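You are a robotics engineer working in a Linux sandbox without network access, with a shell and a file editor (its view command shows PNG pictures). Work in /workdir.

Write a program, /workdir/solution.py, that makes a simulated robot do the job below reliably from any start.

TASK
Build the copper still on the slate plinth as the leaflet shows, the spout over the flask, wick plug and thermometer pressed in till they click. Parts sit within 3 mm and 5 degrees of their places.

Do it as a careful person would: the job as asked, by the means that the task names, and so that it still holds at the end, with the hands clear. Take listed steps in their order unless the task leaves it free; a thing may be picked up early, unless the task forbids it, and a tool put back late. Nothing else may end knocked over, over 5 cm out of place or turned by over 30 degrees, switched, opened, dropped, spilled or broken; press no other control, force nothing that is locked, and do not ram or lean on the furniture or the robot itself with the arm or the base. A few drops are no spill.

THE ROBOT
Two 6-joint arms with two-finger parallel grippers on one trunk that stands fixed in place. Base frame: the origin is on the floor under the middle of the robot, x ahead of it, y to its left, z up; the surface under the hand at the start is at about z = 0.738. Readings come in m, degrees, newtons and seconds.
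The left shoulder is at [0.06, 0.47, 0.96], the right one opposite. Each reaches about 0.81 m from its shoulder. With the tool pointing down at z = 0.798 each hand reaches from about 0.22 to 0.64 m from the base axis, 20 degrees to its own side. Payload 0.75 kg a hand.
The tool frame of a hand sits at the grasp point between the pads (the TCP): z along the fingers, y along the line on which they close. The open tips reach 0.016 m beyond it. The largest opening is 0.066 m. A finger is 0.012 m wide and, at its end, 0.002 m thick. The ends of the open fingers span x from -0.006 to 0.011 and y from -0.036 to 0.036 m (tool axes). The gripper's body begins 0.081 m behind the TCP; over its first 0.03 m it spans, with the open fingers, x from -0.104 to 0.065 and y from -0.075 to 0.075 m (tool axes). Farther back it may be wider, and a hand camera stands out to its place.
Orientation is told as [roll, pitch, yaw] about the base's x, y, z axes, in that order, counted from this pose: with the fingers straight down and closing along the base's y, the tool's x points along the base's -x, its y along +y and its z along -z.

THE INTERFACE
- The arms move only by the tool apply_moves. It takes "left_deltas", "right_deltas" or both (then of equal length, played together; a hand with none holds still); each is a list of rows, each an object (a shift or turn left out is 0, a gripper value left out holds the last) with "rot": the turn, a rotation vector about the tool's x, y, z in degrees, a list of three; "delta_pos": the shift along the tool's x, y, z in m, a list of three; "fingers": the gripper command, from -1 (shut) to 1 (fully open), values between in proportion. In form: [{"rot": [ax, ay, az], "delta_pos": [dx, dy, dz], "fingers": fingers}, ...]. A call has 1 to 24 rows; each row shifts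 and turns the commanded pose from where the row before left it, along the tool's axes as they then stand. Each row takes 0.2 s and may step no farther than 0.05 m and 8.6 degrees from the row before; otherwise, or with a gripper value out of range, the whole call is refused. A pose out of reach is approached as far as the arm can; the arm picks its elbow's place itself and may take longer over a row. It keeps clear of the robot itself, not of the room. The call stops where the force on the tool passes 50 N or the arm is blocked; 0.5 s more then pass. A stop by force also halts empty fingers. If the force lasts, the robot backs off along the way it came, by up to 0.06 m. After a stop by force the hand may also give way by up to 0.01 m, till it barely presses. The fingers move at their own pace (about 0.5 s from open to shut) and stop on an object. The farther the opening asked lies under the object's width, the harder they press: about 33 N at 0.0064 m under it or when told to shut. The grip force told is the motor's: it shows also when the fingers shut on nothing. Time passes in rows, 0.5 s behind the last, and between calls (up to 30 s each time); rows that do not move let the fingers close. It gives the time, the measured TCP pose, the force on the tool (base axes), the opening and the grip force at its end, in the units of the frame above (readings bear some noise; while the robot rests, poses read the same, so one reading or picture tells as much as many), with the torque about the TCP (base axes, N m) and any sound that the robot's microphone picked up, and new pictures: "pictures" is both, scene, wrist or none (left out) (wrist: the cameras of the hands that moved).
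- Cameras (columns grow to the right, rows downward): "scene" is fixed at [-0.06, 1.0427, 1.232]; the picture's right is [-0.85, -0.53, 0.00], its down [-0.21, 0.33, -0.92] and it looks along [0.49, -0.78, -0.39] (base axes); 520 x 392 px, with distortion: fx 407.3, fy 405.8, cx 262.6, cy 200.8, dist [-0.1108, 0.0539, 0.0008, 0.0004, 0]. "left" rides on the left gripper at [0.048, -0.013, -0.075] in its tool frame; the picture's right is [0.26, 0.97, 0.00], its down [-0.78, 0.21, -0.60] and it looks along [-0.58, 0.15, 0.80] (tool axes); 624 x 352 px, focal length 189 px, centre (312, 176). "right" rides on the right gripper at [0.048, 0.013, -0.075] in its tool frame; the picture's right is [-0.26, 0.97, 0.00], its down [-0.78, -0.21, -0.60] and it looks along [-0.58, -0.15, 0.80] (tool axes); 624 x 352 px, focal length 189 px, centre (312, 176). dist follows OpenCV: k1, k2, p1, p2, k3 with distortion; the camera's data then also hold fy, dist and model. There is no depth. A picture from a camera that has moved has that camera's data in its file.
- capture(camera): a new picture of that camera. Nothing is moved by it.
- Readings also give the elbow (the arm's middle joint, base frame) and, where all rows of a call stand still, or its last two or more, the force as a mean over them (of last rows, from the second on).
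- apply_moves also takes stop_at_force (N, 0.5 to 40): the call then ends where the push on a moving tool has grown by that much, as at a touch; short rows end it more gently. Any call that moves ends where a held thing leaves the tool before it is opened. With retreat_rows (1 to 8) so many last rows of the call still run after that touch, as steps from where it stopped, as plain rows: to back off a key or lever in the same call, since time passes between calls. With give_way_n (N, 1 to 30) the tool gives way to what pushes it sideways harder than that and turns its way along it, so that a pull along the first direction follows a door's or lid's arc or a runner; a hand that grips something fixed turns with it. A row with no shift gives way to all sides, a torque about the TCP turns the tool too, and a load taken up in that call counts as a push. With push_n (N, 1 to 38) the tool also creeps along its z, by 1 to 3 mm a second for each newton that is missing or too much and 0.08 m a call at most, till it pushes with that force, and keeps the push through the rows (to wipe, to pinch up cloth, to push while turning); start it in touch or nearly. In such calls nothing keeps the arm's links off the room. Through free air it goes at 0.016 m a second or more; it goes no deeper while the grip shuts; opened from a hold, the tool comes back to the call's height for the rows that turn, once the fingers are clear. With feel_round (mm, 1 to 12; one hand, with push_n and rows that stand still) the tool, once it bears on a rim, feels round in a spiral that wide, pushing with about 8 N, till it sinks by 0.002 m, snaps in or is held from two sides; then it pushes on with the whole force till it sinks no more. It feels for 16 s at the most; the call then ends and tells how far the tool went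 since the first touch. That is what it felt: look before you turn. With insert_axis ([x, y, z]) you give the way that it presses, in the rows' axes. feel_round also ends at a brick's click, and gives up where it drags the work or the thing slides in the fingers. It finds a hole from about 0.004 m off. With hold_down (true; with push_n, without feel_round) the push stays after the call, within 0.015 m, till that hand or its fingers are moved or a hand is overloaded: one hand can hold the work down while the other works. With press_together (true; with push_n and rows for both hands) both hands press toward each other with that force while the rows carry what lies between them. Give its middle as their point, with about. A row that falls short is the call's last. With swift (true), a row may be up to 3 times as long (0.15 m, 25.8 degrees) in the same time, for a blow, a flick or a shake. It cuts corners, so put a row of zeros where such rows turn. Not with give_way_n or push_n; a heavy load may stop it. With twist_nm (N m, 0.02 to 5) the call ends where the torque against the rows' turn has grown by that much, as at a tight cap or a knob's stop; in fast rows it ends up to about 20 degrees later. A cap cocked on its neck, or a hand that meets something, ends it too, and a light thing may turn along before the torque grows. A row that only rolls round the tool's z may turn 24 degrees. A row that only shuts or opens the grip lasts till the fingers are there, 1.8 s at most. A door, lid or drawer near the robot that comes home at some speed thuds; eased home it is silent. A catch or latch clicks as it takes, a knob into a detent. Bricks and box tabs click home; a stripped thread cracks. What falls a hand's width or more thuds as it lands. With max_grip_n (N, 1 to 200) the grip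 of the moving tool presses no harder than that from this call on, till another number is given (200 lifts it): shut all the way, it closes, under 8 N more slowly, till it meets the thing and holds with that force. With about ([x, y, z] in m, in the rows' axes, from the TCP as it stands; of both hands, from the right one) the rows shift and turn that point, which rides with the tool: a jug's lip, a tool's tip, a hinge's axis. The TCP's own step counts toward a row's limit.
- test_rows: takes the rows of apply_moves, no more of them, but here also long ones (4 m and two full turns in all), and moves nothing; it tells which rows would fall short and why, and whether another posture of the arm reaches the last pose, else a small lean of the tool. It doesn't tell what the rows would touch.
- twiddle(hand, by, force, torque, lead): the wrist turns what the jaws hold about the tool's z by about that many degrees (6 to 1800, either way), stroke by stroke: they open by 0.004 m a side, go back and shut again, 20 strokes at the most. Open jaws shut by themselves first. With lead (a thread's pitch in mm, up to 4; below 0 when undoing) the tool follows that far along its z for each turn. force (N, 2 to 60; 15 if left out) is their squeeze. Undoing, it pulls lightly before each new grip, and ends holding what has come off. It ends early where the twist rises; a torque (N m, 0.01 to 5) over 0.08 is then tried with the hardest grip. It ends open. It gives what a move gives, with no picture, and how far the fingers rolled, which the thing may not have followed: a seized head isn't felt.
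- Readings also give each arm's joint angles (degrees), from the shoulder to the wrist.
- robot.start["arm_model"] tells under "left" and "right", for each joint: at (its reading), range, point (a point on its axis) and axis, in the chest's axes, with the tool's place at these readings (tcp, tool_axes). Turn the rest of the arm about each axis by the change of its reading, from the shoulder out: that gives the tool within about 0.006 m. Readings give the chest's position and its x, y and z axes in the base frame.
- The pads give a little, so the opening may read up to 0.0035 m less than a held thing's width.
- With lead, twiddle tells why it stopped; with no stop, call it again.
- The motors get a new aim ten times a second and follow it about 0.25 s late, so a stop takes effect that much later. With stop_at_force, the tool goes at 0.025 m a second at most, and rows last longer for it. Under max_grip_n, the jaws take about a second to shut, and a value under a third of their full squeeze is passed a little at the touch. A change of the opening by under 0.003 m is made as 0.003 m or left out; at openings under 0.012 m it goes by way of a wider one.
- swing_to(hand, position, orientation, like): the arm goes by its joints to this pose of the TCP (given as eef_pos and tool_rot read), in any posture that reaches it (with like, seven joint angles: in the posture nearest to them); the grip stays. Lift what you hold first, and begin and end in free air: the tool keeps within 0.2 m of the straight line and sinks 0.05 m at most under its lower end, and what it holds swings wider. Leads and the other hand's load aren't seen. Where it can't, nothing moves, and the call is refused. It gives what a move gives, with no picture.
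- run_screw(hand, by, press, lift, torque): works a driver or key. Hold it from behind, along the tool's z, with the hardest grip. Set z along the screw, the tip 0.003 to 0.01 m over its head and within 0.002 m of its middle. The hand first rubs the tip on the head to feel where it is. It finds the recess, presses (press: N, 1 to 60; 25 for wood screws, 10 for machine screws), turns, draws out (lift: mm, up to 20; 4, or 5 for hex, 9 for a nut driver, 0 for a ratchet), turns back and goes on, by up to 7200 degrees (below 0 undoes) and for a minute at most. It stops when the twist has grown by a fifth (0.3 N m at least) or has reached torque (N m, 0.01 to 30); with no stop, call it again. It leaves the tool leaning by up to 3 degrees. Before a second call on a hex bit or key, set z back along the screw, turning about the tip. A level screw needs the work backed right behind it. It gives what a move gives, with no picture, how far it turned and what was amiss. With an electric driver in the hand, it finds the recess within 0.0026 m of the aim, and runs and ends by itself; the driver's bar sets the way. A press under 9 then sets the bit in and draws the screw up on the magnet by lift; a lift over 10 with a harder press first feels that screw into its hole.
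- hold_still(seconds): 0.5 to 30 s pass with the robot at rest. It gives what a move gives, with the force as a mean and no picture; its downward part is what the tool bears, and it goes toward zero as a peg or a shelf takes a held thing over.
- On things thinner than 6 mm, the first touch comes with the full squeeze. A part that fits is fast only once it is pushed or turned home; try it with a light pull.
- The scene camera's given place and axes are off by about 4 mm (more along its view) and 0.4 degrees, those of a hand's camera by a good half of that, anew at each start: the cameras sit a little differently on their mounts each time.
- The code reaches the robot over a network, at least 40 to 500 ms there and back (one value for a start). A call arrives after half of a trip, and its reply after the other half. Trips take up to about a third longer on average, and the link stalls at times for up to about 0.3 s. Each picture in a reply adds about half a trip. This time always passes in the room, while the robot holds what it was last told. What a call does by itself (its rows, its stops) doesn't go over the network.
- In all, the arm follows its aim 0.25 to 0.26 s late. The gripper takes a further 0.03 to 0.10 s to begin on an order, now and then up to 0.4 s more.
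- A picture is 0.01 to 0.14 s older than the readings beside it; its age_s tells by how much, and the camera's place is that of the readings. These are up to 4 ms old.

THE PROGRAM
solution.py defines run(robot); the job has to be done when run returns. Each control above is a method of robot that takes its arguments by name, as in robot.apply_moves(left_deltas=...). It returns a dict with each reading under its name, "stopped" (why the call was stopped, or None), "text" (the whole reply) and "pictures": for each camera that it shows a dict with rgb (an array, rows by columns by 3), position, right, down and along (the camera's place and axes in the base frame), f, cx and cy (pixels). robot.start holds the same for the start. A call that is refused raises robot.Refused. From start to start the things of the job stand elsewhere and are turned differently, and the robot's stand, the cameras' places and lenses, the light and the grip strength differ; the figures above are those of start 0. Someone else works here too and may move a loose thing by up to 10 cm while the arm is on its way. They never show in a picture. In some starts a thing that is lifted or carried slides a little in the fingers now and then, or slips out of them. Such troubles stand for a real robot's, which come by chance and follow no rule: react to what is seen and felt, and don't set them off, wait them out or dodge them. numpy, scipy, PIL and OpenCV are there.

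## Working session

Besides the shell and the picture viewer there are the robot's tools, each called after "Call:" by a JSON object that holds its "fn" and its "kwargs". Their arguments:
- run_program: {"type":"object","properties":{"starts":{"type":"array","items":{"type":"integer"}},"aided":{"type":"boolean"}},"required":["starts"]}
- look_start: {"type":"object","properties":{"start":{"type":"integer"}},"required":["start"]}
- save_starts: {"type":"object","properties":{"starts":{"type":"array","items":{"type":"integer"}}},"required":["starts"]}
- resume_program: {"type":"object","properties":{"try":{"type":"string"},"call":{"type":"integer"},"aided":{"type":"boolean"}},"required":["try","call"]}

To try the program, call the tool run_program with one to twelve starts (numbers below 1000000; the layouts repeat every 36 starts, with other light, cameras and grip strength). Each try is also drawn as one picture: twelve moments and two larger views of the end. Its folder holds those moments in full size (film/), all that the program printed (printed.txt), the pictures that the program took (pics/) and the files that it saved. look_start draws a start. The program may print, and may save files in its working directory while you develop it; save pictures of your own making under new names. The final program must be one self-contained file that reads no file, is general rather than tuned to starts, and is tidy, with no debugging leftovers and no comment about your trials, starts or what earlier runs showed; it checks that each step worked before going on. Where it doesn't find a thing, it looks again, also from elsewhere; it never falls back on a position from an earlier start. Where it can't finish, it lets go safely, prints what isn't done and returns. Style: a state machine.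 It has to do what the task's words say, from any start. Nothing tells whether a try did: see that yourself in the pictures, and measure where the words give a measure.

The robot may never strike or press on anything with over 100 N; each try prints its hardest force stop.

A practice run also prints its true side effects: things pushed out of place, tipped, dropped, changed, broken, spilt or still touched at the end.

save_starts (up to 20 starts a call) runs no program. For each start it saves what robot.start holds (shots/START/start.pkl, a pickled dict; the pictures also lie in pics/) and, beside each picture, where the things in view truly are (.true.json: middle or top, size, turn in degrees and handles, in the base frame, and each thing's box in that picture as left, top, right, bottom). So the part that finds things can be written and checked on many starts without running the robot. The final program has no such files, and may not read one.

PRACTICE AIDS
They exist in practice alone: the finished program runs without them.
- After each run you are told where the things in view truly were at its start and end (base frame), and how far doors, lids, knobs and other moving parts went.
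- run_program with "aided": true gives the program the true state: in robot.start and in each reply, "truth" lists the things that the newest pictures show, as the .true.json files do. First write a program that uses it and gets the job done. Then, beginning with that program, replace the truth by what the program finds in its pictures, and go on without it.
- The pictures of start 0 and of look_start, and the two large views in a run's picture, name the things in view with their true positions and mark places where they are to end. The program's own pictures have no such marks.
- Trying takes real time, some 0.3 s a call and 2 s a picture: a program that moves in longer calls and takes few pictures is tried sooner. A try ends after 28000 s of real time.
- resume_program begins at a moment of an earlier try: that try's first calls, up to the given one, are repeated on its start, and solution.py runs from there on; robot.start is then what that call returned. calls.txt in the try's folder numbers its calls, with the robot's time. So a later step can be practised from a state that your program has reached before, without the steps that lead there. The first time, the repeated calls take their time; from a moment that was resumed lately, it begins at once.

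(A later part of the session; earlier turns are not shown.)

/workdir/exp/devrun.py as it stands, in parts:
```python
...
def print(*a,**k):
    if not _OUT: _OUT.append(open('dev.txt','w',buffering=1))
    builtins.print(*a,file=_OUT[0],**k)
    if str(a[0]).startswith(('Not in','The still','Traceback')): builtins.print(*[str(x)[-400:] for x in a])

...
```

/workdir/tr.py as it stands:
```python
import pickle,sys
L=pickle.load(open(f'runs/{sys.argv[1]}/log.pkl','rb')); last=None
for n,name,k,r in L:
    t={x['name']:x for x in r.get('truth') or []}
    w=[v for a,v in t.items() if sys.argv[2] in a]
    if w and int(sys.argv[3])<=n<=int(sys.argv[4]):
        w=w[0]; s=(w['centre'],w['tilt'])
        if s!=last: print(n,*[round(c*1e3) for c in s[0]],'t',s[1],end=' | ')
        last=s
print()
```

```bash
cd /workdir && cat > lg.py <<'EOF'
import pickle,sys
L=pickle.load(open(f'runs/{sys.argv[1]}/log.pkl','rb')); h=dict(l='left',r='right')[sys.argv[2]]
for n,name,k,r in L:
    if any(int(a.split('-')[0])<=n<=int(a.split('-')[-1]) for a in sys.argv[4:]) and name!='capture':
        t=[x for x in r.get('truth') or [] if sys.argv[3] in x['name']]
        print(n,len(k.get(h+'_deltas',[])),*[f'{c*1e3:.1f}' for c in r[h+'_eef_pos']],'rot',*[round(c) for c in r[h+'_tool_rot']],'F',*[round(c) for c in r[h+'_ft_force']],'w',round(r[h+'_grip_width']*1e3,1),*([*[round(c*1e3) for c in t[0]['centre']],t[0]['yaw'],'t',t[0]['tilt']] if t else []))
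EOF
python lg.py 023_start53 r plinth 71-78 139-143 158-162; echo; python lg.py 023_start64 r plinth 72-78
```

```text
71 1 491.6 -112.1 786.1 rot 0 1 35 F -5 -5 7 w 66.0 597 -105 763 -176.0 t 0
72 2 493.0 -112.0 789.1 rot 0 1 35 F -5 -3 1 w 66.0 597 -105 763 -176.0 t 0
73 1 492.4 -110.9 789.1 rot 0 0 36 F -5 -4 1 w 49.8 597 -105 763 -176.0 t 0
74 24 480.3 -104.0 789.2 rot 0 0 12 F 6 -1 -2 w 49.3 594 -100 763 -178.0 t 0
75 2 478.6 -103.3 789.1 rot 0 1 8 F 3 -2 2 w 48.2 594 -100 763 -178.0 t 0
76 3 478.2 -103.4 789.2 rot 0 1 7 F -1 1 -4 w 48.0 594 -100 763 -178.0 t 0
77 1 479.6 -104.2 788.9 rot 0 1 7 F 2 1 0 w 66.0 594 -100 763 -178.0 t 0
78 5 480.6 -104.7 826.3 rot 0 1 7 F 1 1 -3 w 66.0 594 -100 763 -178.0 t 0
139 1 487.9 -101.3 786.1 rot 0 0 48 F -6 -5 0 w 50.2 594 -100 763 -178.0 t 0
140 24 478.4 -101.9 786.4 rot 0 0 26 F 2 -4 7 w 48.8 592 -100 763 -180.0 t 0
141 1 478.0 -102.0 786.3 rot 0 0 25 F 6 -3 8 w 48.7 592 -100 763 -180.0 t 0
142 2 477.9 -102.0 786.4 rot 0 0 25 F -1 -2 4 w 48.5 592 -100 763 -180.0 t 0
143 1 480.1 -103.8 786.5 rot 0 0 24 F 1 1 3 w 65.5 592 -100 763 -180.0 t 0
158 1 486.1 -98.1 786.0 rot 0 0 46 F -1 0 1 w 65.5 592 -100 763 -180.0 t 0
159 1 485.7 -97.7 786.0 rot 0 0 46 F 1 1 0 w 50.2 592 -100 763 -180.0 t 0
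160 21 474.8 -93.6 786.4 rot 0 -1 30 F 10 4 0 w 49.4 585 -98 763 177.0 t 0
161 3 474.8 -93.7 786.4 rot 0 -1 30 F 0 0 0 w 49.4 585 -98 763 177.0 t 0
162 1 474.8 -93.7 786.4 rot 0 -1 30 F 0 1 0 w 66.0 585 -98 763 177.0 t 0

72 1 558.1 -110.4 785.5 rot 0 -24 51 F -4 -2 9 w 65.7 647 -176 761 142.0 t 0
73 2 558.0 -110.4 785.5 rot 0 -24 51 F 1 1 5 w 66.0 647 -176 761 142.0 t 0
74 1 558.5 -111.6 785.6 rot 0 -23 51 F 3 1 2 w 50.2 647 -176 761 142.0 t 0
75 24 564.6 -97.0 785.8 rot 0 -23 36 F 0 -4 6 w 49.2 652 -167 761 137.0 t 0
76 15 563.2 -76.5 786.2 rot -1 -23 26 F -4 -7 5 w 49.2 640 -158 761 129.0 t 0
77 2 563.1 -76.6 786.2 rot -1 -23 26 F 2 2 0 w 49.2 640 -158 761 129.0 t 0
78 1 565.0 -79.5 786.4 rot -1 -23 26 F 1 -1 3 w 65.7 640 -158 761 129.0 t 0
```

```bash
cd /workdir && sed -n "/^approach wick call 247/,/^put_aside/p" runs/023_start57/dev.txt | grep -v "look\|settle" | cut -c1-330; grep -B3 -A1 "STOPPED" runs/023_start53/dev.txt | tail -5 | cut -c1-400; sed -n "/^carry therm/,/^align/p" runs/023_start53/dev.txt | grep -m1 travel
```

```text
approach wick call 247 t=367 real=370 right onto=burner risk=0 cost=9.1 q=[42. 46. 93. 79. 33. 65.]
   travel r 2 -> [42. 41. 94. 72. 34. 72.] off [-0.  -0.5  0.2 -0.5 -0.2  0.4]
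grasp wick call 252 t=381 real=376
lift wick call 262 t=393 real=382
carry wick call 264 t=394 real=384
   travel r 2 -> [ 27.  63.  39.  25.  35. -34.] off [ 0.2  0.7 -1.   0.8  0.2 -0.6]
align wick call 267 t=402 real=390
   travel l 1 -> [-42.  53.  44.   2.  41.  59.] off [-0.9  0.3  0.2  1.2 -0.1  1.1]
insert wick call 275 t=412 real=401
   sink 286 True 1.1,0.3,12.7(F0.9) 0.6,0.4,9.9(o-0.01 F0.5) 0.1,-0.6,6.5(o-0.13 F-0.2) 0.3,-0.6,6.2(o0.09 F2.2) 0.6,-0.2,5.9(o0.28 F3.5) 0.5,0.2,5.1(o0.49 F3.0)
press wick call 286 t=424 real=413
   push 287 at [ 0.7 -0.3  3.7] F 9.4 8.5
   push 288 at [-0.2 -0.5  3. ] F 12.1 11.9
   push 289 at [-0.3 -0.5  0.9] F 14.1 13.1
   push 290 at [-0.1 -0.4  0.8] F 16.6 17.1
   push 291 at [-0.1 -0.4  0.8] F 19.2 19.8
   push 292 at [ 0.1 -0.5  0.6] F 24.9 24.6
   push 293 at [ 0.2 -0.5  0.6] F 27.1 26.6
   push 294 at [ 0.  -0.7  0.5] F 31.3 28.6
  STOPPED 295 None ['right hand out of reach, approached as far as the arm can: row 1 (row 1: joint 2 at its end (1 is at the shoulder); short by 0.007 m and 1.0 degrees)']
TROUBLE 296 press the right arm fell short (out of reach)
recover wick call 296 t=434 real=426
put_aside wick call 296 t=434 real=426
   push 1149 at [ 2.6  0.5 -0.4] F 20.1 19.4
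   push 1150 at [ 3.5  0.9 -0.4] F 28.1 28.7
release thermometer call 1150 t=1385 real=1368
  STOPPED 1153 None ['right hand out of reach, approached as far as the arm can: row 12 (row 12: the arm is stretched; short by 0.004 m and 0.0 degrees)']
TROUBLE 1154 release the right arm fell short (out of reach)
   travel r 2 -> [ 28.  44.  34.  11.  48. -14.] off [ 0.2 -0.  -0.   0.3  0.3 -0.7]
```

```bash
cd /workdir && python - <<'EOF'
import pickle,glob,numpy as np
L=pickle.load(open('runs/023_start53/log.pkl','rb'))
for n,name,k,r in L[1149:1155]: print(n,name,r['right_joint angles'],r['right_eef_pos'])
for f in sorted(glob.glob('runs/02[13]*/log.pkl')):
    L=pickle.load(open(f,'rb')); q=np.array([r[h+'_joint angles'] for n,name,k,r in L for h in('left','right') if h+'_joint angles' in r]); print(f[5:16],q[:,1].max(),np.sort(q[:,3])[[0,3,10]],np.abs(q[:,5]).min())
EOF
sed -n "/^align wick/,/^check wick/p" runs/023_start64/dev.txt | grep -v "settle\|^insert\|^press" | cut -c1-200 | head -48; python tr.py 023_start64 wick 300 345;  python tr.py 023_start64 burner 300 445
```

```text
1150 apply_moves [28.3, 46.6, 0.0, 36.5, 12.7, 45.4, -15.4] [0.6723, -0.1041, 1.0388]
1151 apply_moves [28.4, 46.7, 0.0, 36.1, 12.4, 45.9, -15.3] [0.6716, -0.1038, 1.0391]
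1152 apply_moves [28.4, 46.6, 0.0, 35.4, 12.4, 46.4, -15.3] [0.6716, -0.1042, 1.0429]
1153 apply_moves [28.4, 54.9, 0.0, 13.4, 10.2, 60.2, -11.8] [0.6729, -0.1034, 1.0729]
1154 swing_to [28.4, 55.6, 0.0, 13.8, 10.2, 60.4, -11.8] [0.6735, -0.1029, 1.0607]
1155 apply_moves [28.4, 55.6, 0.0, 13.8, 10.2, 60.4, -11.8] [0.6735, -0.1028, 1.0606]
021_start38 59.7 [33.2 34.6 48.6] 52.3
021_start46 60.1 [27.  32.1 36.4] 3.4
021_start48 61.6 [32.5 36.3 41.2] 26.9
021_start57 55.7 [47.8 55.9 59.2] 56.0
021_start64 57.2 [48.7 56.8 64.9] 31.3
023_start38 66.0 [36.2 38.  38.4] 21.7
023_start53 68.6 [13.4 13.9 27.3] 19.5
023_start57 67.3 [27.1 36.8 37.9] 26.5
023_start64 63.0 [32.2 32.7 35.3] 22.4
023_start67 65.1 [31.  31.2 32.7] 28.4
align wick call 294 t=470 real=460
   travel l 1 -> [-54.  56.  40.  31.  33.  81.] off [-1.7  0.2 -0.6  1.   0.8  1. ]
   look 297 l 0.1s burn(0.42,93,2) | err vs burn [3.1 1.9 0.2] tilt 0.8/[2]
   look 300 r 0.1s burn(0.38,169,8) wick(0.47,85,0) | err vs burn [2.8 2.2 0. ] tilt 0.3/[1]
   look 301 l 0.1s burn(0.33,71,1) | err vs burn [2.8 2.2 0. ] tilt 0.3/[1]
   look 304 r 0.1s burn(0.39,164,4) wick(0.46,85,0) | err vs burn [3.  1.6 0.3] tilt 0.7/[2]
   look 305 l 0.1s burn(0.41,56,1) | err vs burn [3.  1.6 0.3] tilt 0.7/[2]
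   sink 316 True 0.2,0.6,11.4(F-1.1) 0.4,0.5,10.6(o0.12 F2.2) -0.3,0.1,8.0(o0.17 F1.7) -0.1,0.1,7.9(o0.38 F4.7) 0.0,0.1,7.9(o0.54 F5.6)
   push 317 at [0.1 0.1 7.7] F 10.0 10.9
   look 319 r 0.1s burn(0.42,154,2) wick(0.51,71,1) | err vs burn [3.6 2.5 0.4] tilt 0.6/[0]
   look 320 l 0.1s burn(0.44,42,0) | err vs burn [3.6 2.5 0.4] tilt 0.6/[0]
retry wick call 320 t=501 real=495
   look 322 r 0.1s burn(0.38,177,4) wick(0.46,86,0) | err vs burn [ 3.4  2.8 -0.2] tilt 0.2/[1]
   look 323 l 0.1s burn(0.36,71,1) | err vs burn [ 3.4  2.8 -0.2] tilt 0.2/[1]
   look 326 r 0.1s burn(0.38,164,4) wick(0.46,85,0) | err vs burn [3.4 2.7 0.6] tilt 0.4/[1]
   look 327 l 0.1s burn(0.33,65,0) | err vs burn [3.4 2.7 0.6] tilt 0.4/[1]
   sink 332 True 0.2,0.0,11.4(F-2.0) -0.3,-0.2,8.8(o-0.05 F1.5) -0.4,-0.4,7.6(o0.13 F1.7) -0.3,-0.5,7.5(o0.37 F5.3) -0.2,-0.5,7.5(o0.48 F7.3)
   push 333 at [-0.1 -0.5  7.4] F 8.9 9.9
   push 334 at [ 0.1 -0.5  7.2] F 13.7 14.7
   look 336 r 0.1s burn(0.42,148,4) wick(0.55,73,0) | err vs burn [ 3.4  1.8 -0. ] tilt 0.5/[1]
   look 337 l 0.1s burn(0.42,47,0) | err vs burn [ 3.4  1.8 -0. ] tilt 0.5/[1]
retry wick call 337 t=518 real=516
   look 339 r 0.1s burn(0.4,172,4) wick(0.51,84,0) | err vs burn [ 3.7  2.1 -0. ] tilt 0.1/[1]
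   look 340 l 0.1s burn(0.35,70,1) | err vs burn [ 3.7  2.1 -0. ] tilt 0.1/[1]
   look 343 r 0.1s burn(0.38,155,3) wick(0.57,68,0) | err vs burn [ 3.5  2.4 -0.2] tilt 0.8/[1]
   look 344 l 0.1s burn(0.39,49,0) | err vs burn [ 3.6  2.4 -0.2] tilt 0.8/[1]
   sink 350 True 0.1,0.4,11.3(F-3.7) -0.6,0.9,8.7(o-0.03 F2.1) -0.6,1.0,8.7(o0.14 F3.8) -0.6,1.0,8.6(o0.39 F5.5) -0.1,1.2,8.6(o0.47 F5.9)
   push 351 at [0.3 1.3 8.3] F 8.3 8.5
   push 352 at [0.3 1.2 8.2] F 12.3 12.0
   look 354 r 0.1s burn(0.43,151,3) wick(0.54,68,0) | err vs burn [4.4 2.3 0.6] tilt 0.5/[1]
   look 355 l 0.1s burn(0.47,39,0) | err vs burn [4.4 2.3 0.6] tilt 0.5/[1]
retry wick call 355 t=537 real=539
   look 357 r 0.1s burn(0.39,177,3) wick(0.49,83,0) | err vs burn [4.4 2.4 0.2] tilt 0.4/[1]
   look 358 l 0.1s burn(0.36,81,0) | err vs burn [4.4 2.4 0.2] tilt 0.4/[1]
   look 361 r 0.1s burn(0.44,162,3) wick(0.52,84,0) | err vs burn [3.9 2.1 0.5] tilt 0.2/[1]
   look 362 l 0.1s burn(0.39,57,0) | err vs burn [3.9 2.1 0.5] tilt 0.2/[1]
   sink 367 True -0.1,-0.6,11.2(F-2.9) -0.0,-1.0,10.9(o0.20 F3.2) -0.9,-1.5,9.1(o0.38 F1.8) -1.1,-1.5,8.6(o0.61 F3.4) -1.1,-1.3,8.5(o0.74 F5.7)
   push 368 at [-0.9 -1.3  8.4] F 9.2 9.7
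   push 369 at [-0.1 -1.5  8.1] F 14.8 16.0
   look 371 r 0.1s burn(0.4,151,2) wick(0.49,70,0) | err vs burn [3.8 2.8 0.5] tilt 0.7/[1]
   look 372 l 0.1s burn(0.37,49,1) | err vs burn [3.9 2.8 0.5] tilt 0.7/[1]
retry wick call 372 t=554 real=560
   look 374 r 0.1s burn(0.37,172,4) wick(0.5,81,0) | err vs burn [4.  2.9 0.7] tilt 0.3/[1]
   look 375 l 0.1s burn(0.38,75,0) | err vs burn [4.  2.9 0.7] tilt 0.3/[1]
   look 378 r 0.1s burn(0.39,165,2) wick(0.46,86,0) | err vs burn [ 3.6  2.7 -0.4] tilt 0.3/[0]
   look 379 l 0.1s burn(0.37,62,0) | err vs burn [ 3.6  2.7 -0.4] tilt 0.3/[0]
   sink 385 True -0.2,0.5,12.9(F-2.0) -0.9,0.2,9.7(o-0.05 F1.8) -1.1,0.2,8.9(o0.19 F2.1) -1.2,-0.0,8.3(o0.36 F5.4) -1.2,-0.0,8.3(o0.55 F5.6)
   push 386 at [-1.1 -0.1  8.2] F 9.7 10.5
300 691 -226 818 t 1 | 302 690 -226 814 t 1 | 303 690 -226 810 t 2 | 306 691 -226 812 t 1 | 307 692 -226 812 t 1 | 308 692 -227 810 t 1 | 309 691 -225 813 t 1 | 310 691 -225 812 t 1 | 312 691 -225 812 t 0 | 313 691 -225 811 t 0 | 314 691 -226 808 t 1 | 316 691 -226 808 t 0 | 321 689 -226 817 t 1 | 324 693 -227 817 t 1 | 325 692 -227 814 t 1 | 326 692 -227 813 t 1 | 328 691 -226 812 t 1 | 329 690 -226 809 t 1 | 330 690 -226 808 t 1 | 331 690 -227 808 t 1 | 334 691 -226 808 t 1 | 338 690 -224 818 t 1 | 341 692 -226 817 t 0 | 342 690 -226 809 t 1 | 345 690 -226 809 t 0 | 
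300 694 -224 781 t 0 | 441 693 -225 781 t 0 | 445 692 -225 781 t 0 | 
```

```bash
cd /workdir && ls && wc -l src/* && cat src/f_*
```

```text
ba.py
ba0.py
ba0_005_start4.pkl
ba0_007_start7.pkl
ba0_010_start30.pkl
ba1.py
ba1_cams.pkl
build.py
c1.py
cache
ck.py
col.pkl
d1.py
d10.py
d11.py
d12.py
d13.py
d2.py
d3.py
d4.py
d5.py
d6.py
d7.py
d8.py
d9.py
dev.py
ds.sh
ed.py
em.py
em2.py
exp
j2.py
j3.py
jl.py
lab.py
lay.py
lg.py
low.py
lst.py
mon.sh
mont.py
o1.txt
o2.txt
old
ov.py
pall.sh
par.json
par.sh
par2.sh
pics
plot_layouts.py
runs
rv.py
s1.py
s2.py
s3.py
sf.py
shots
show.py
shp.py
solution.py
src
start0
sv.py
t1.py
t10.py
t11.py
t12.py
t13.py
t14.py
t15.py
t16.py
t2.py
t3.py
t4.py
t5.py
t6.py
t7.py
t8.py
t9.py
top.py
tr.py
v
    96 src/a_geom.py
   197 src/b_solids.py
   104 src/c_parts.py
   157 src/d_view.py
    83 src/e_fit.py
   312 src/f_arm.py
   257 src/g_world.py
   371 src/h_plan.py
   304 src/i_find.py
   536 src/j_job.py
  2417 total


# ---------------------------------------------------------------- the arms

SHOULDER = {"left": np.array([0.06, 0.47, 0.96]), "right": np.array([0.06, -0.47, 0.96])}
UPPER_ARM, FOREARM, HAND = np.array([0.06, 0.0, 0.3]), 0.3, 0.1998
Q_LOW = np.array([-125.0, -70.0, 20.0, -167.0, -97.0, -167.0])
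Q_HIGH = np.array([125.0, 68.5, 168.0, 167.0, 118.0, 167.0])
REST = np.array([0.0, -45.0, 125.0, 0.0, 70.0, 0.0])
STIFFNESS = np.array([4.0, 6.0, 5.0, 1.3, 1.5, 1.0])        # N m per degree
JERK = np.array([0.08, 0.15, 0.18, 0.18, 0.18, 0.1])        # degrees by which a short joint move lands off
SHARED_LEAD = np.array([0.5, 0.0, 0.4, 0.8, 0.6, 0.6])      # how far a joint's leads for both ways change together
WIDEST = 0.066
STATES = 2 * 15 + 6 * (len(SHAPES) + 3)

# One finger in the tool frame, with y counted outward from its pad.
FINGER_TIP = np.array([(-1, 0, 16), (8.2, 0, 16), (-1, 3, 16), (8.2, 3.5, 16)]) * MM
FINGER_HEEL = np.array([(-25.4, 6.5, -53), (18.9, 5, -34.5), (-25.4, 25, -53), (18.9, 23.7, -34.5)]) * MM
FINGER_ROOT = np.array([(x, y, z) for y in (6, 26) for x, z in
                        ((19, -34), (25.8, -44), (25.5, -53), (18.3, -75), (-18.3, -75), (-24, -53))]) * MM
FINGER_POINTS = np.vstack([FINGER_TIP + s * (FINGER_HEEL - FINGER_TIP) for s in (0, .08, .18, .3, .45, .7, 1)]
                          + [FINGER_ROOT])
# Balls (x, y, z, radius) that fill the right hand's body; the left hand is its mirror image.
HAND_BALLS = np.array([(-80, 0, -115, 33), (-45, 0, -105, 22), (54, 14, -84, 14), (35, 14, -85, 8),
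                       *[(0, y, -97, 30) for y in (-44, -15, 15, 44)],
                       (0, 0, -135, 36), (0, 0, -170, 34), (0, 0, -200, 36)]) * MM


def both_fingers(points, opening):
    return [(points + [0, opening / 2, 0]) * [1, side, 1] for side in (1, -1)]


def links(q):
    """Elbow, wrist and tool pose as seen from the shoulder, and the joints' axes (q in degrees, any leading shape)."""
    waist = rot(2, q[..., 0])
    fore = waist @ rot(1, q[..., 1] + q[..., 2])
    rolled = fore @ rot(2, q[..., 3])
    R = rolled @ rot(1, q[..., 4]) @ rot(2, q[..., 5])
    elbow = waist @ rot(1, q[..., 1]) @ UPPER_ARM
    wrist = elbow + FOREARM * fore[..., 2]
    T = np.zeros(q.shape[:-1] + (4, 4))
    T[..., :3, :3], T[..., :3, 3], T[..., 3, 3] = R, wrist + HAND * R[..., 2], 1.0
    axes = np.stack([waist[..., 2], waist[..., 1], waist[..., 1], fore[..., 2], rolled[..., 1], R[..., 2]], -2)
    return elbow, wrist, T, axes


def forward(shoulder, q):
    T = links(q)[2]
    T[..., :3, 3] += shoulder
    return T


def joint_jacobian(shoulder, q, point):
    """Shift of a point on the tool and turn of the tool, per degree of each joint."""
    elbow, wrist, _, axes = links(q)
    levers = point - shoulder - np.array([0 * elbow] * 2 + [elbow] + [wrist] * 3)
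    return np.vstack([np.cross(axes, levers).T, axes.T]) * math.radians(1)


def inverse(shoulder, T):
    """Joint angles for tool poses, for both ways of the wrist (axis -2); nan where out of reach."""
    R = T[..., :3, :3]
    w = T[..., :3, 3] - HAND * R[..., 2] - shoulder
    d, upper = np.linalg.norm(w, axis=-1), np.linalg.norm(UPPER_ARM)
    waist = np.degrees(np.arctan2(w[..., 1], w[..., 0]))
    lean = np.arctan2(np.hypot(w[..., 0], w[..., 1]), w[..., 2])
    with np.errstate(invalid="ignore"):
        lift = lean - np.arccos((upper ** 2 + d * d - FOREARM ** 2) / (2 * upper * d))
        fore = np.degrees(lean + np.arccos((FOREARM ** 2 + d * d - upper ** 2) / (2 * FOREARM * d)))
    lift = np.degrees(lift - math.atan2(UPPER_ARM[0], UPPER_ARM[2]))
    M = np.swapaxes(rot(2, waist) @ rot(1, fore), -1, -2) @ R
    first = np.degrees(np.arctan2(M[..., 1, 2], M[..., 0, 2]))
    bend = np.degrees(np.arccos(np.clip(M[..., 2, 2], -1, 1)))
    last = np.degrees(np.arctan2(M[..., 2, 1], -M[..., 2, 0]))
    return np.stack([np.stack([waist, lift, fore - lift, wrap(first + flip), side * bend, wrap(last + flip)], -1)
                     for side, flip in ((1, 0), (-1, 180))], -2)


class Trouble(Exception):
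    """A step did not work."""


class Arm:
    """One arm. Its joints truly stand some degrees off their readings; they are soft and stick,
    so the command has to lead them. Angles and poses given to it are true ones."""

    def __init__(self, robot, hand, index):
        self.robot, self.hand, self.index = robot, hand, slice(index, index + 15)
        self.errors = np.zeros(15)      # joint offsets, their part that goes with the posture, the shoulder's shift
        self.lead = np.array([[0.2, 0.0, 0.6, 0.4, 0.4, 0.4], [-0.2, -1.5, -0.6, -0.4, -0.4, -0.4]])
        self.way, self.snaps = np.zeros(6), 0
        self.balls = HAND_BALLS * [1, -1 if hand == "left" else 1, 1, 1]
        self.read(robot.start)
        self.aim = self.came_from = self.settled_at = self.q
        self.camera = self.hue = self.load = self.load_merit = None

    # What the arm's readings and estimated errors give.

    def read(self, reply):
        """Takes in the readings; the joint angles are sharpened by the finer reading of the TCP."""
        hand, side = self.hand, -1 if self.hand == "left" else 1
        self.opening = reply[hand + "_grip_width"]
        self.snaps += any(sound in str(reply.get("heard")) for sound in ("snap", "click"))
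        self.wrench = np.r_[reply[hand + "_ft_force"], reply[hand + "_moment"]]
        q = np.array(reply[hand + "_joint angles"])[[0, 1, 3, 4, 5, 6]] * [side, 1, 1, side, 1, side]
        R = Rotation.from_euler("xyz", reply[hand + "_tool_rot"], degrees=True).as_matrix() * [-1, 1, -1]
        T = forward(SHOULDER[hand], q)
        weight = np.repeat([1 / (0.05 * MM), 1 / math.radians(0.05)], 3)
        J = joint_jacobian(SHOULDER[hand], q, T[:3, 3]) * weight[:, None]
        miss = np.r_[reply[hand + "_eef_pos"] - T[:3, 3], rotvec(R @ T[:3, :3].T)] * weight
        self.q = q + np.linalg.solve(J.T @ J + np.eye(6) / 0.05 ** 2, J.T @ miss)
        self.correct(0.0)

    def correct(self, change):
        self.errors += change
        self.bias = self.errors[:6] + self.errors[6:12]
        self.shoulder = SHOULDER[self.hand] + self.errors[12:]
        self.angles = self.q + self.bias
        self.T = forward(self.shoulder, self.angles)

    def jacobian(self, pivot):
        J, joints = np.zeros((6, STATES)), joint_jacobian(self.shoulder, self.angles, pivot)
        J[:, self.index] = np.hstack([joints, joints, np.eye(6, 3)])
        return J

    def solve(self, T):
        """Joint angles for tool poses, for both ways of the wrist; nan where they are out of range."""
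        q = inverse(self.shoulder, T)
        return np.where(((q - self.bias > Q_LOW) & (q - self.bias < Q_HIGH)).all(-1, keepdims=True), q, np.nan)

    def solve_near(self, T, near):
        """Joint angles for tool poses with the wrist bent the way it is in near."""
        return self.solve(T)[..., int(near[4] < 0), :]

    def body_balls(self, q):
        """Middles and radii of the balls that fill the hand and the arm."""
        elbow, wrist, T, _ = links(q)
        hand = self.balls[:, :3] @ np.swapaxes(T[..., :3, :3], -1, -2) + T[..., None, :3, 3]
        s = np.linspace(0, 0.86, 7)[:, None]
        arm = [elbow[..., None, :] + s * (wrist - elbow)[..., None, :], (0.4 + 0.6 * s[::2]) * elbow[..., None, :]]
        return np.concatenate([hand] + arm, -2) + self.shoulder, np.r_[self.balls[:, 3], np.full(11, 0.04)]

    def fingers(self):
        """The convex pieces of both fingers, in the base frame."""
        return [apply(self.T, finger) for piece in (np.vstack([FINGER_TIP, FINGER_HEEL]), FINGER_ROOT)
                for finger in both_fingers(piece, self.opening)]

    # Moving.

    def send(self, rows):
        reply = self.robot.apply_moves(**{self.hand + "_deltas": rows})
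        self.read(reply)
        return reply

    def command(self, aims, pace=1.0):
        """Sends the commanded joint angles through the aims."""
        rows, q0 = [], self.aim
        for q1 in aims:
            rough = links(np.linspace(q0, q1, 12))[2]
            length = np.linalg.norm(np.diff(rough[:, :3, 3], axis=0), axis=1).max() * 11
            angle = max(np.linalg.norm(rotvec(a[:3, :3].T @ b[:3, :3])) for a, b in zip(rough, rough[1:])) * 11
            count = math.ceil(max(length / 0.045, math.degrees(angle) / 8, np.abs(q1 - q0).max() / 9, 1e-3) / pace)
            qs = np.linspace(q0, q1, count + 1)
            poses = links(qs)[2]
            for q, a, b in zip(qs[1:], poses, poses[1:]):
                step = inv(a) @ b
                rows.append((q, {"delta_pos": step[:3, 3].tolist(), "rot": np.degrees(rotvec(step)).tolist()}))
            q0 = q1
        for i in range(0, len(rows), 24):
            batch = rows[i:i + 24]
            reply = self.send([row for _, row in batch])
            self.aim = batch[-1][0]
            if reply["stopped"] or "out of reach" in reply["text"]:
                self.swing(self.angles)
                raise Trouble(f"the {self.hand} arm fell short ({reply['stopped'] or 'out of reach'})")

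    def swing(self, angles):
        """Goes to the angles by the robot's own joint move, which also passes a straight wrist."""
        q, side = angles - self.bias, -1 if self.hand == "left" else 1
        T = forward(SHOULDER[self.hand], q)
        turned = Rotation.from_matrix(T[:3, :3] * [-1, 1, -1]).as_euler("xyz", degrees=True)
        like = np.insert(q * [side, 1, 1, side, 1, side], 2, 0.0)
        try:
            self.read(self.robot.swing_to(hand=self.hand, position=T[:3, 3].tolist(), orientation=turned.tolist(),
                                          like=like.tolist()))
        except self.robot.Refused as refusal:
            raise Trouble(f"the {self.hand} arm could not swing ({refusal})")
        self.aim, self.way = q, np.zeros(6)

    def follow(self, path, pace=1.0, learn=True):
        """Moves the joints through the path of angles. Each command leads its joint by what that needs;
        the command of a joint that is to stay rests midway between its two leads."""
        aims, way = [], None
        q = self.came_from = self.q
        for target in np.array(path) - self.bias:
            before, way = way, np.sign(target - q) * (np.abs(target - q) > 0.4 * JERK)
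            lead = np.where(way == 0, self.lead.mean(0), np.where(way > 0, *self.lead))
            if before is None or (way != before).any():
                aims.append(q + lead)
            q = np.where(way == 0, q, target)
            aims.append(q + lead)
        self.command(aims, pace)
        self.way = way
        if learn:
            self.learn()

    def learn(self):
        """Notes by how much the joints trail their command after a move through free air."""
        for j, (lead, moved) in enumerate(zip(np.clip(self.aim - self.q, -3.5, 3.5), self.q - self.came_from)):
            way = self.way[j] or np.sign(moved) * (abs(moved) > JERK[j])
            k = int(way < 0)
            change = lead - self.lead[k, j]
            if way and abs(moved) > 0.06:
                self.lead[k, j] += change * (0.8 if abs(moved) > 3 else 0.5)
                self.lead[1 - k, j] += change * SHARED_LEAD[j] * (0.8 if abs(moved) > 3 else 0.2)
            elif change * way > 0:
                self.lead[k, j] += 0.7 * change
        self.lead = -np.sort(-self.lead, axis=0)

    def travel(self, route):
        for q in route:
            bends = self.q[4], q[4] - self.bias[4]
            if min(bends) > 4 or max(bends) < -4:
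                self.follow([q])
            else:
                for piece in np.linspace(self.angles, q, 2 + int(np.abs(q - self.angles).max() / 60))[1:]:
                    self.swing(piece)

    def reach(self, goal, near):
        """The joint angles, not far from near, that come closest to a pose within their ranges and with a bent wrist."""
        low, high = Q_LOW - [0, 0, 8, 4, 4, 4], Q_HIGH + [0, 0.5, 4, 4, 4, 4]
        (low if near[4] > self.bias[4] else high)[4] = math.copysign(5.0, near[4] - self.bias[4])

        def misfit(q):
            T = forward(self.shoulder, q + self.bias)
            return np.r_[(T - goal)[:3, 3] / MM, np.degrees(rotvec(T @ inv(goal))) * [1, 1, 0.4], (q + self.bias - near) / 80]

        found = least_squares(misfit, np.clip(near - self.bias, low, high), bounds=(low, high), ftol=1e-4)
        if np.abs(found.fun).max() > 6:
            raise Trouble(f"the {self.hand} arm does not reach")
        return found.x + self.bias

    def line(self, goal, pace=0.5, learn=True):
        """Takes the tool straight to a pose nearby."""
        start, tcp, path = self.T, self.T[:3, 3], [self.angles]
        step = np.r_[goal[:3, 3] - tcp, rotvec(goal[:3, :3] @ start[:3, :3].T)]
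        for share in np.linspace(0, 1, 2 + int(np.linalg.norm(step * [1, 1, 1, 0.1, 0.1, 0.1]) / 0.012))[1:]:
            path.append(self.reach(nudged(start, share * step, tcp), path[-1]))
        self.follow(path[1:], pace, learn)

    def miss(self, goal, point):
        """The step that would take the tool to the goal, told at a point that rides with the tool."""
        carried = goal @ inv(self.T)
        return np.r_[apply(carried, point) - point, rotvec(carried)]

    def settle(self, goal, point, across, upright=1.5, lean=0.8, slope=(0, 0), tries=12, learn=True):
        """Corrects the pose by the fewest joints that do it, till a point (in the tool frame) is in its place.

        The tolerances are in mm and degrees; across counts from a line of that slope through the place."""
        weight = np.diag(1 / np.array([across * MM] * 2 + [upright * MM] + [math.radians(lean)] * 3))
        weight[:2, 2] = -weight[0, 0] * np.array(slope)
        for attempt in range(tries):
            miss = weight @ self.miss(goal, apply(self.T, point))
            if max(math.hypot(*miss[:2]), abs(miss[2]), np.linalg.norm(miss[3:])) < 1 + attempt / tries:
                break
            J = weight @ joint_jacobian(self.shoulder, self.angles, apply(self.T, point))
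            choices = []
            for mask in range(1, 64):
                A = J * [mask >> j & 1 for j in range(6)]
                dq = np.linalg.solve(A.T @ A + np.eye(6) * 0.05, A.T @ miss)
                if (np.abs(dq) > 0.4 * JERK).any():
                    choices.append((np.sum((miss - A @ dq) ** 2) + 0.6 * np.sum((A * JERK) ** 2) + 0.05 * dq @ dq, mask, dq))
            if choices:
                self.follow([self.angles + min(choices)[2]], learn=learn)

    def slope(self, point):
        """How far aside a point (in the tool frame) goes for each unit that the shoulder alone lifts it."""
        way = joint_jacobian(self.shoulder, self.angles, apply(self.T, point))[:3, 1]
        return way[:2] / way[2]

    def bearing(self):
        """The upward force on the tool, as the shoulder's motor tells it."""
        way = joint_jacobian(self.shoulder, self.angles, self.T[:3, 3])[:, 1]
        return way @ self.wrench / way[2]

    def sink(self, point, drop):
        """Lowers a point (in the tool frame) by the shoulder alone. True if it bears on something before that."""
        low, aim, forces = apply(self.T, point)[2] - drop, self.q + self.lead.mean(0), []
        over = 0.0
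        while apply(self.T, point)[2] > low:
            if over > 1.0 or over > 0.45 and forces[-1] > min(forces) + 2.0:
                return True
            aim[1] = self.q[1] + self.lead[0, 1] + max(over, -0.1) + 0.26
            self.command([aim.copy()], pace=0.2)
            over = aim[1] - self.q[1] - self.lead[0, 1]
            forces.append(self.bearing())
        return False

    def push(self, force, point, anchor):
        """Presses down harder by so many newtons at a point, and steers the tool back over the anchor pose."""
        J = joint_jacobian(self.shoulder, self.angles, point)
        miss = self.miss(anchor, point) * [1, 1, 0, 1, 1, 1]
        weighted = J * np.repeat([1, 0.15], 3)[:, None]
        back = np.linalg.solve(weighted.T @ weighted + 2e-7 * np.eye(6), weighted.T @ (miss * np.repeat([1, 0.15], 3)))
        self.command([self.aim - force * J[2] / math.radians(1) / STIFFNESS + 0.7 * back], pace=0.4)

    def relax(self):
        """Takes the push off."""
        self.command([self.q + self.lead.mean(0)], pace=0.3)

    def grip(self, opening):
        self.send([{"fingers": float(np.clip(2 * opening / WIDEST - 1, -1, 1))}])
```

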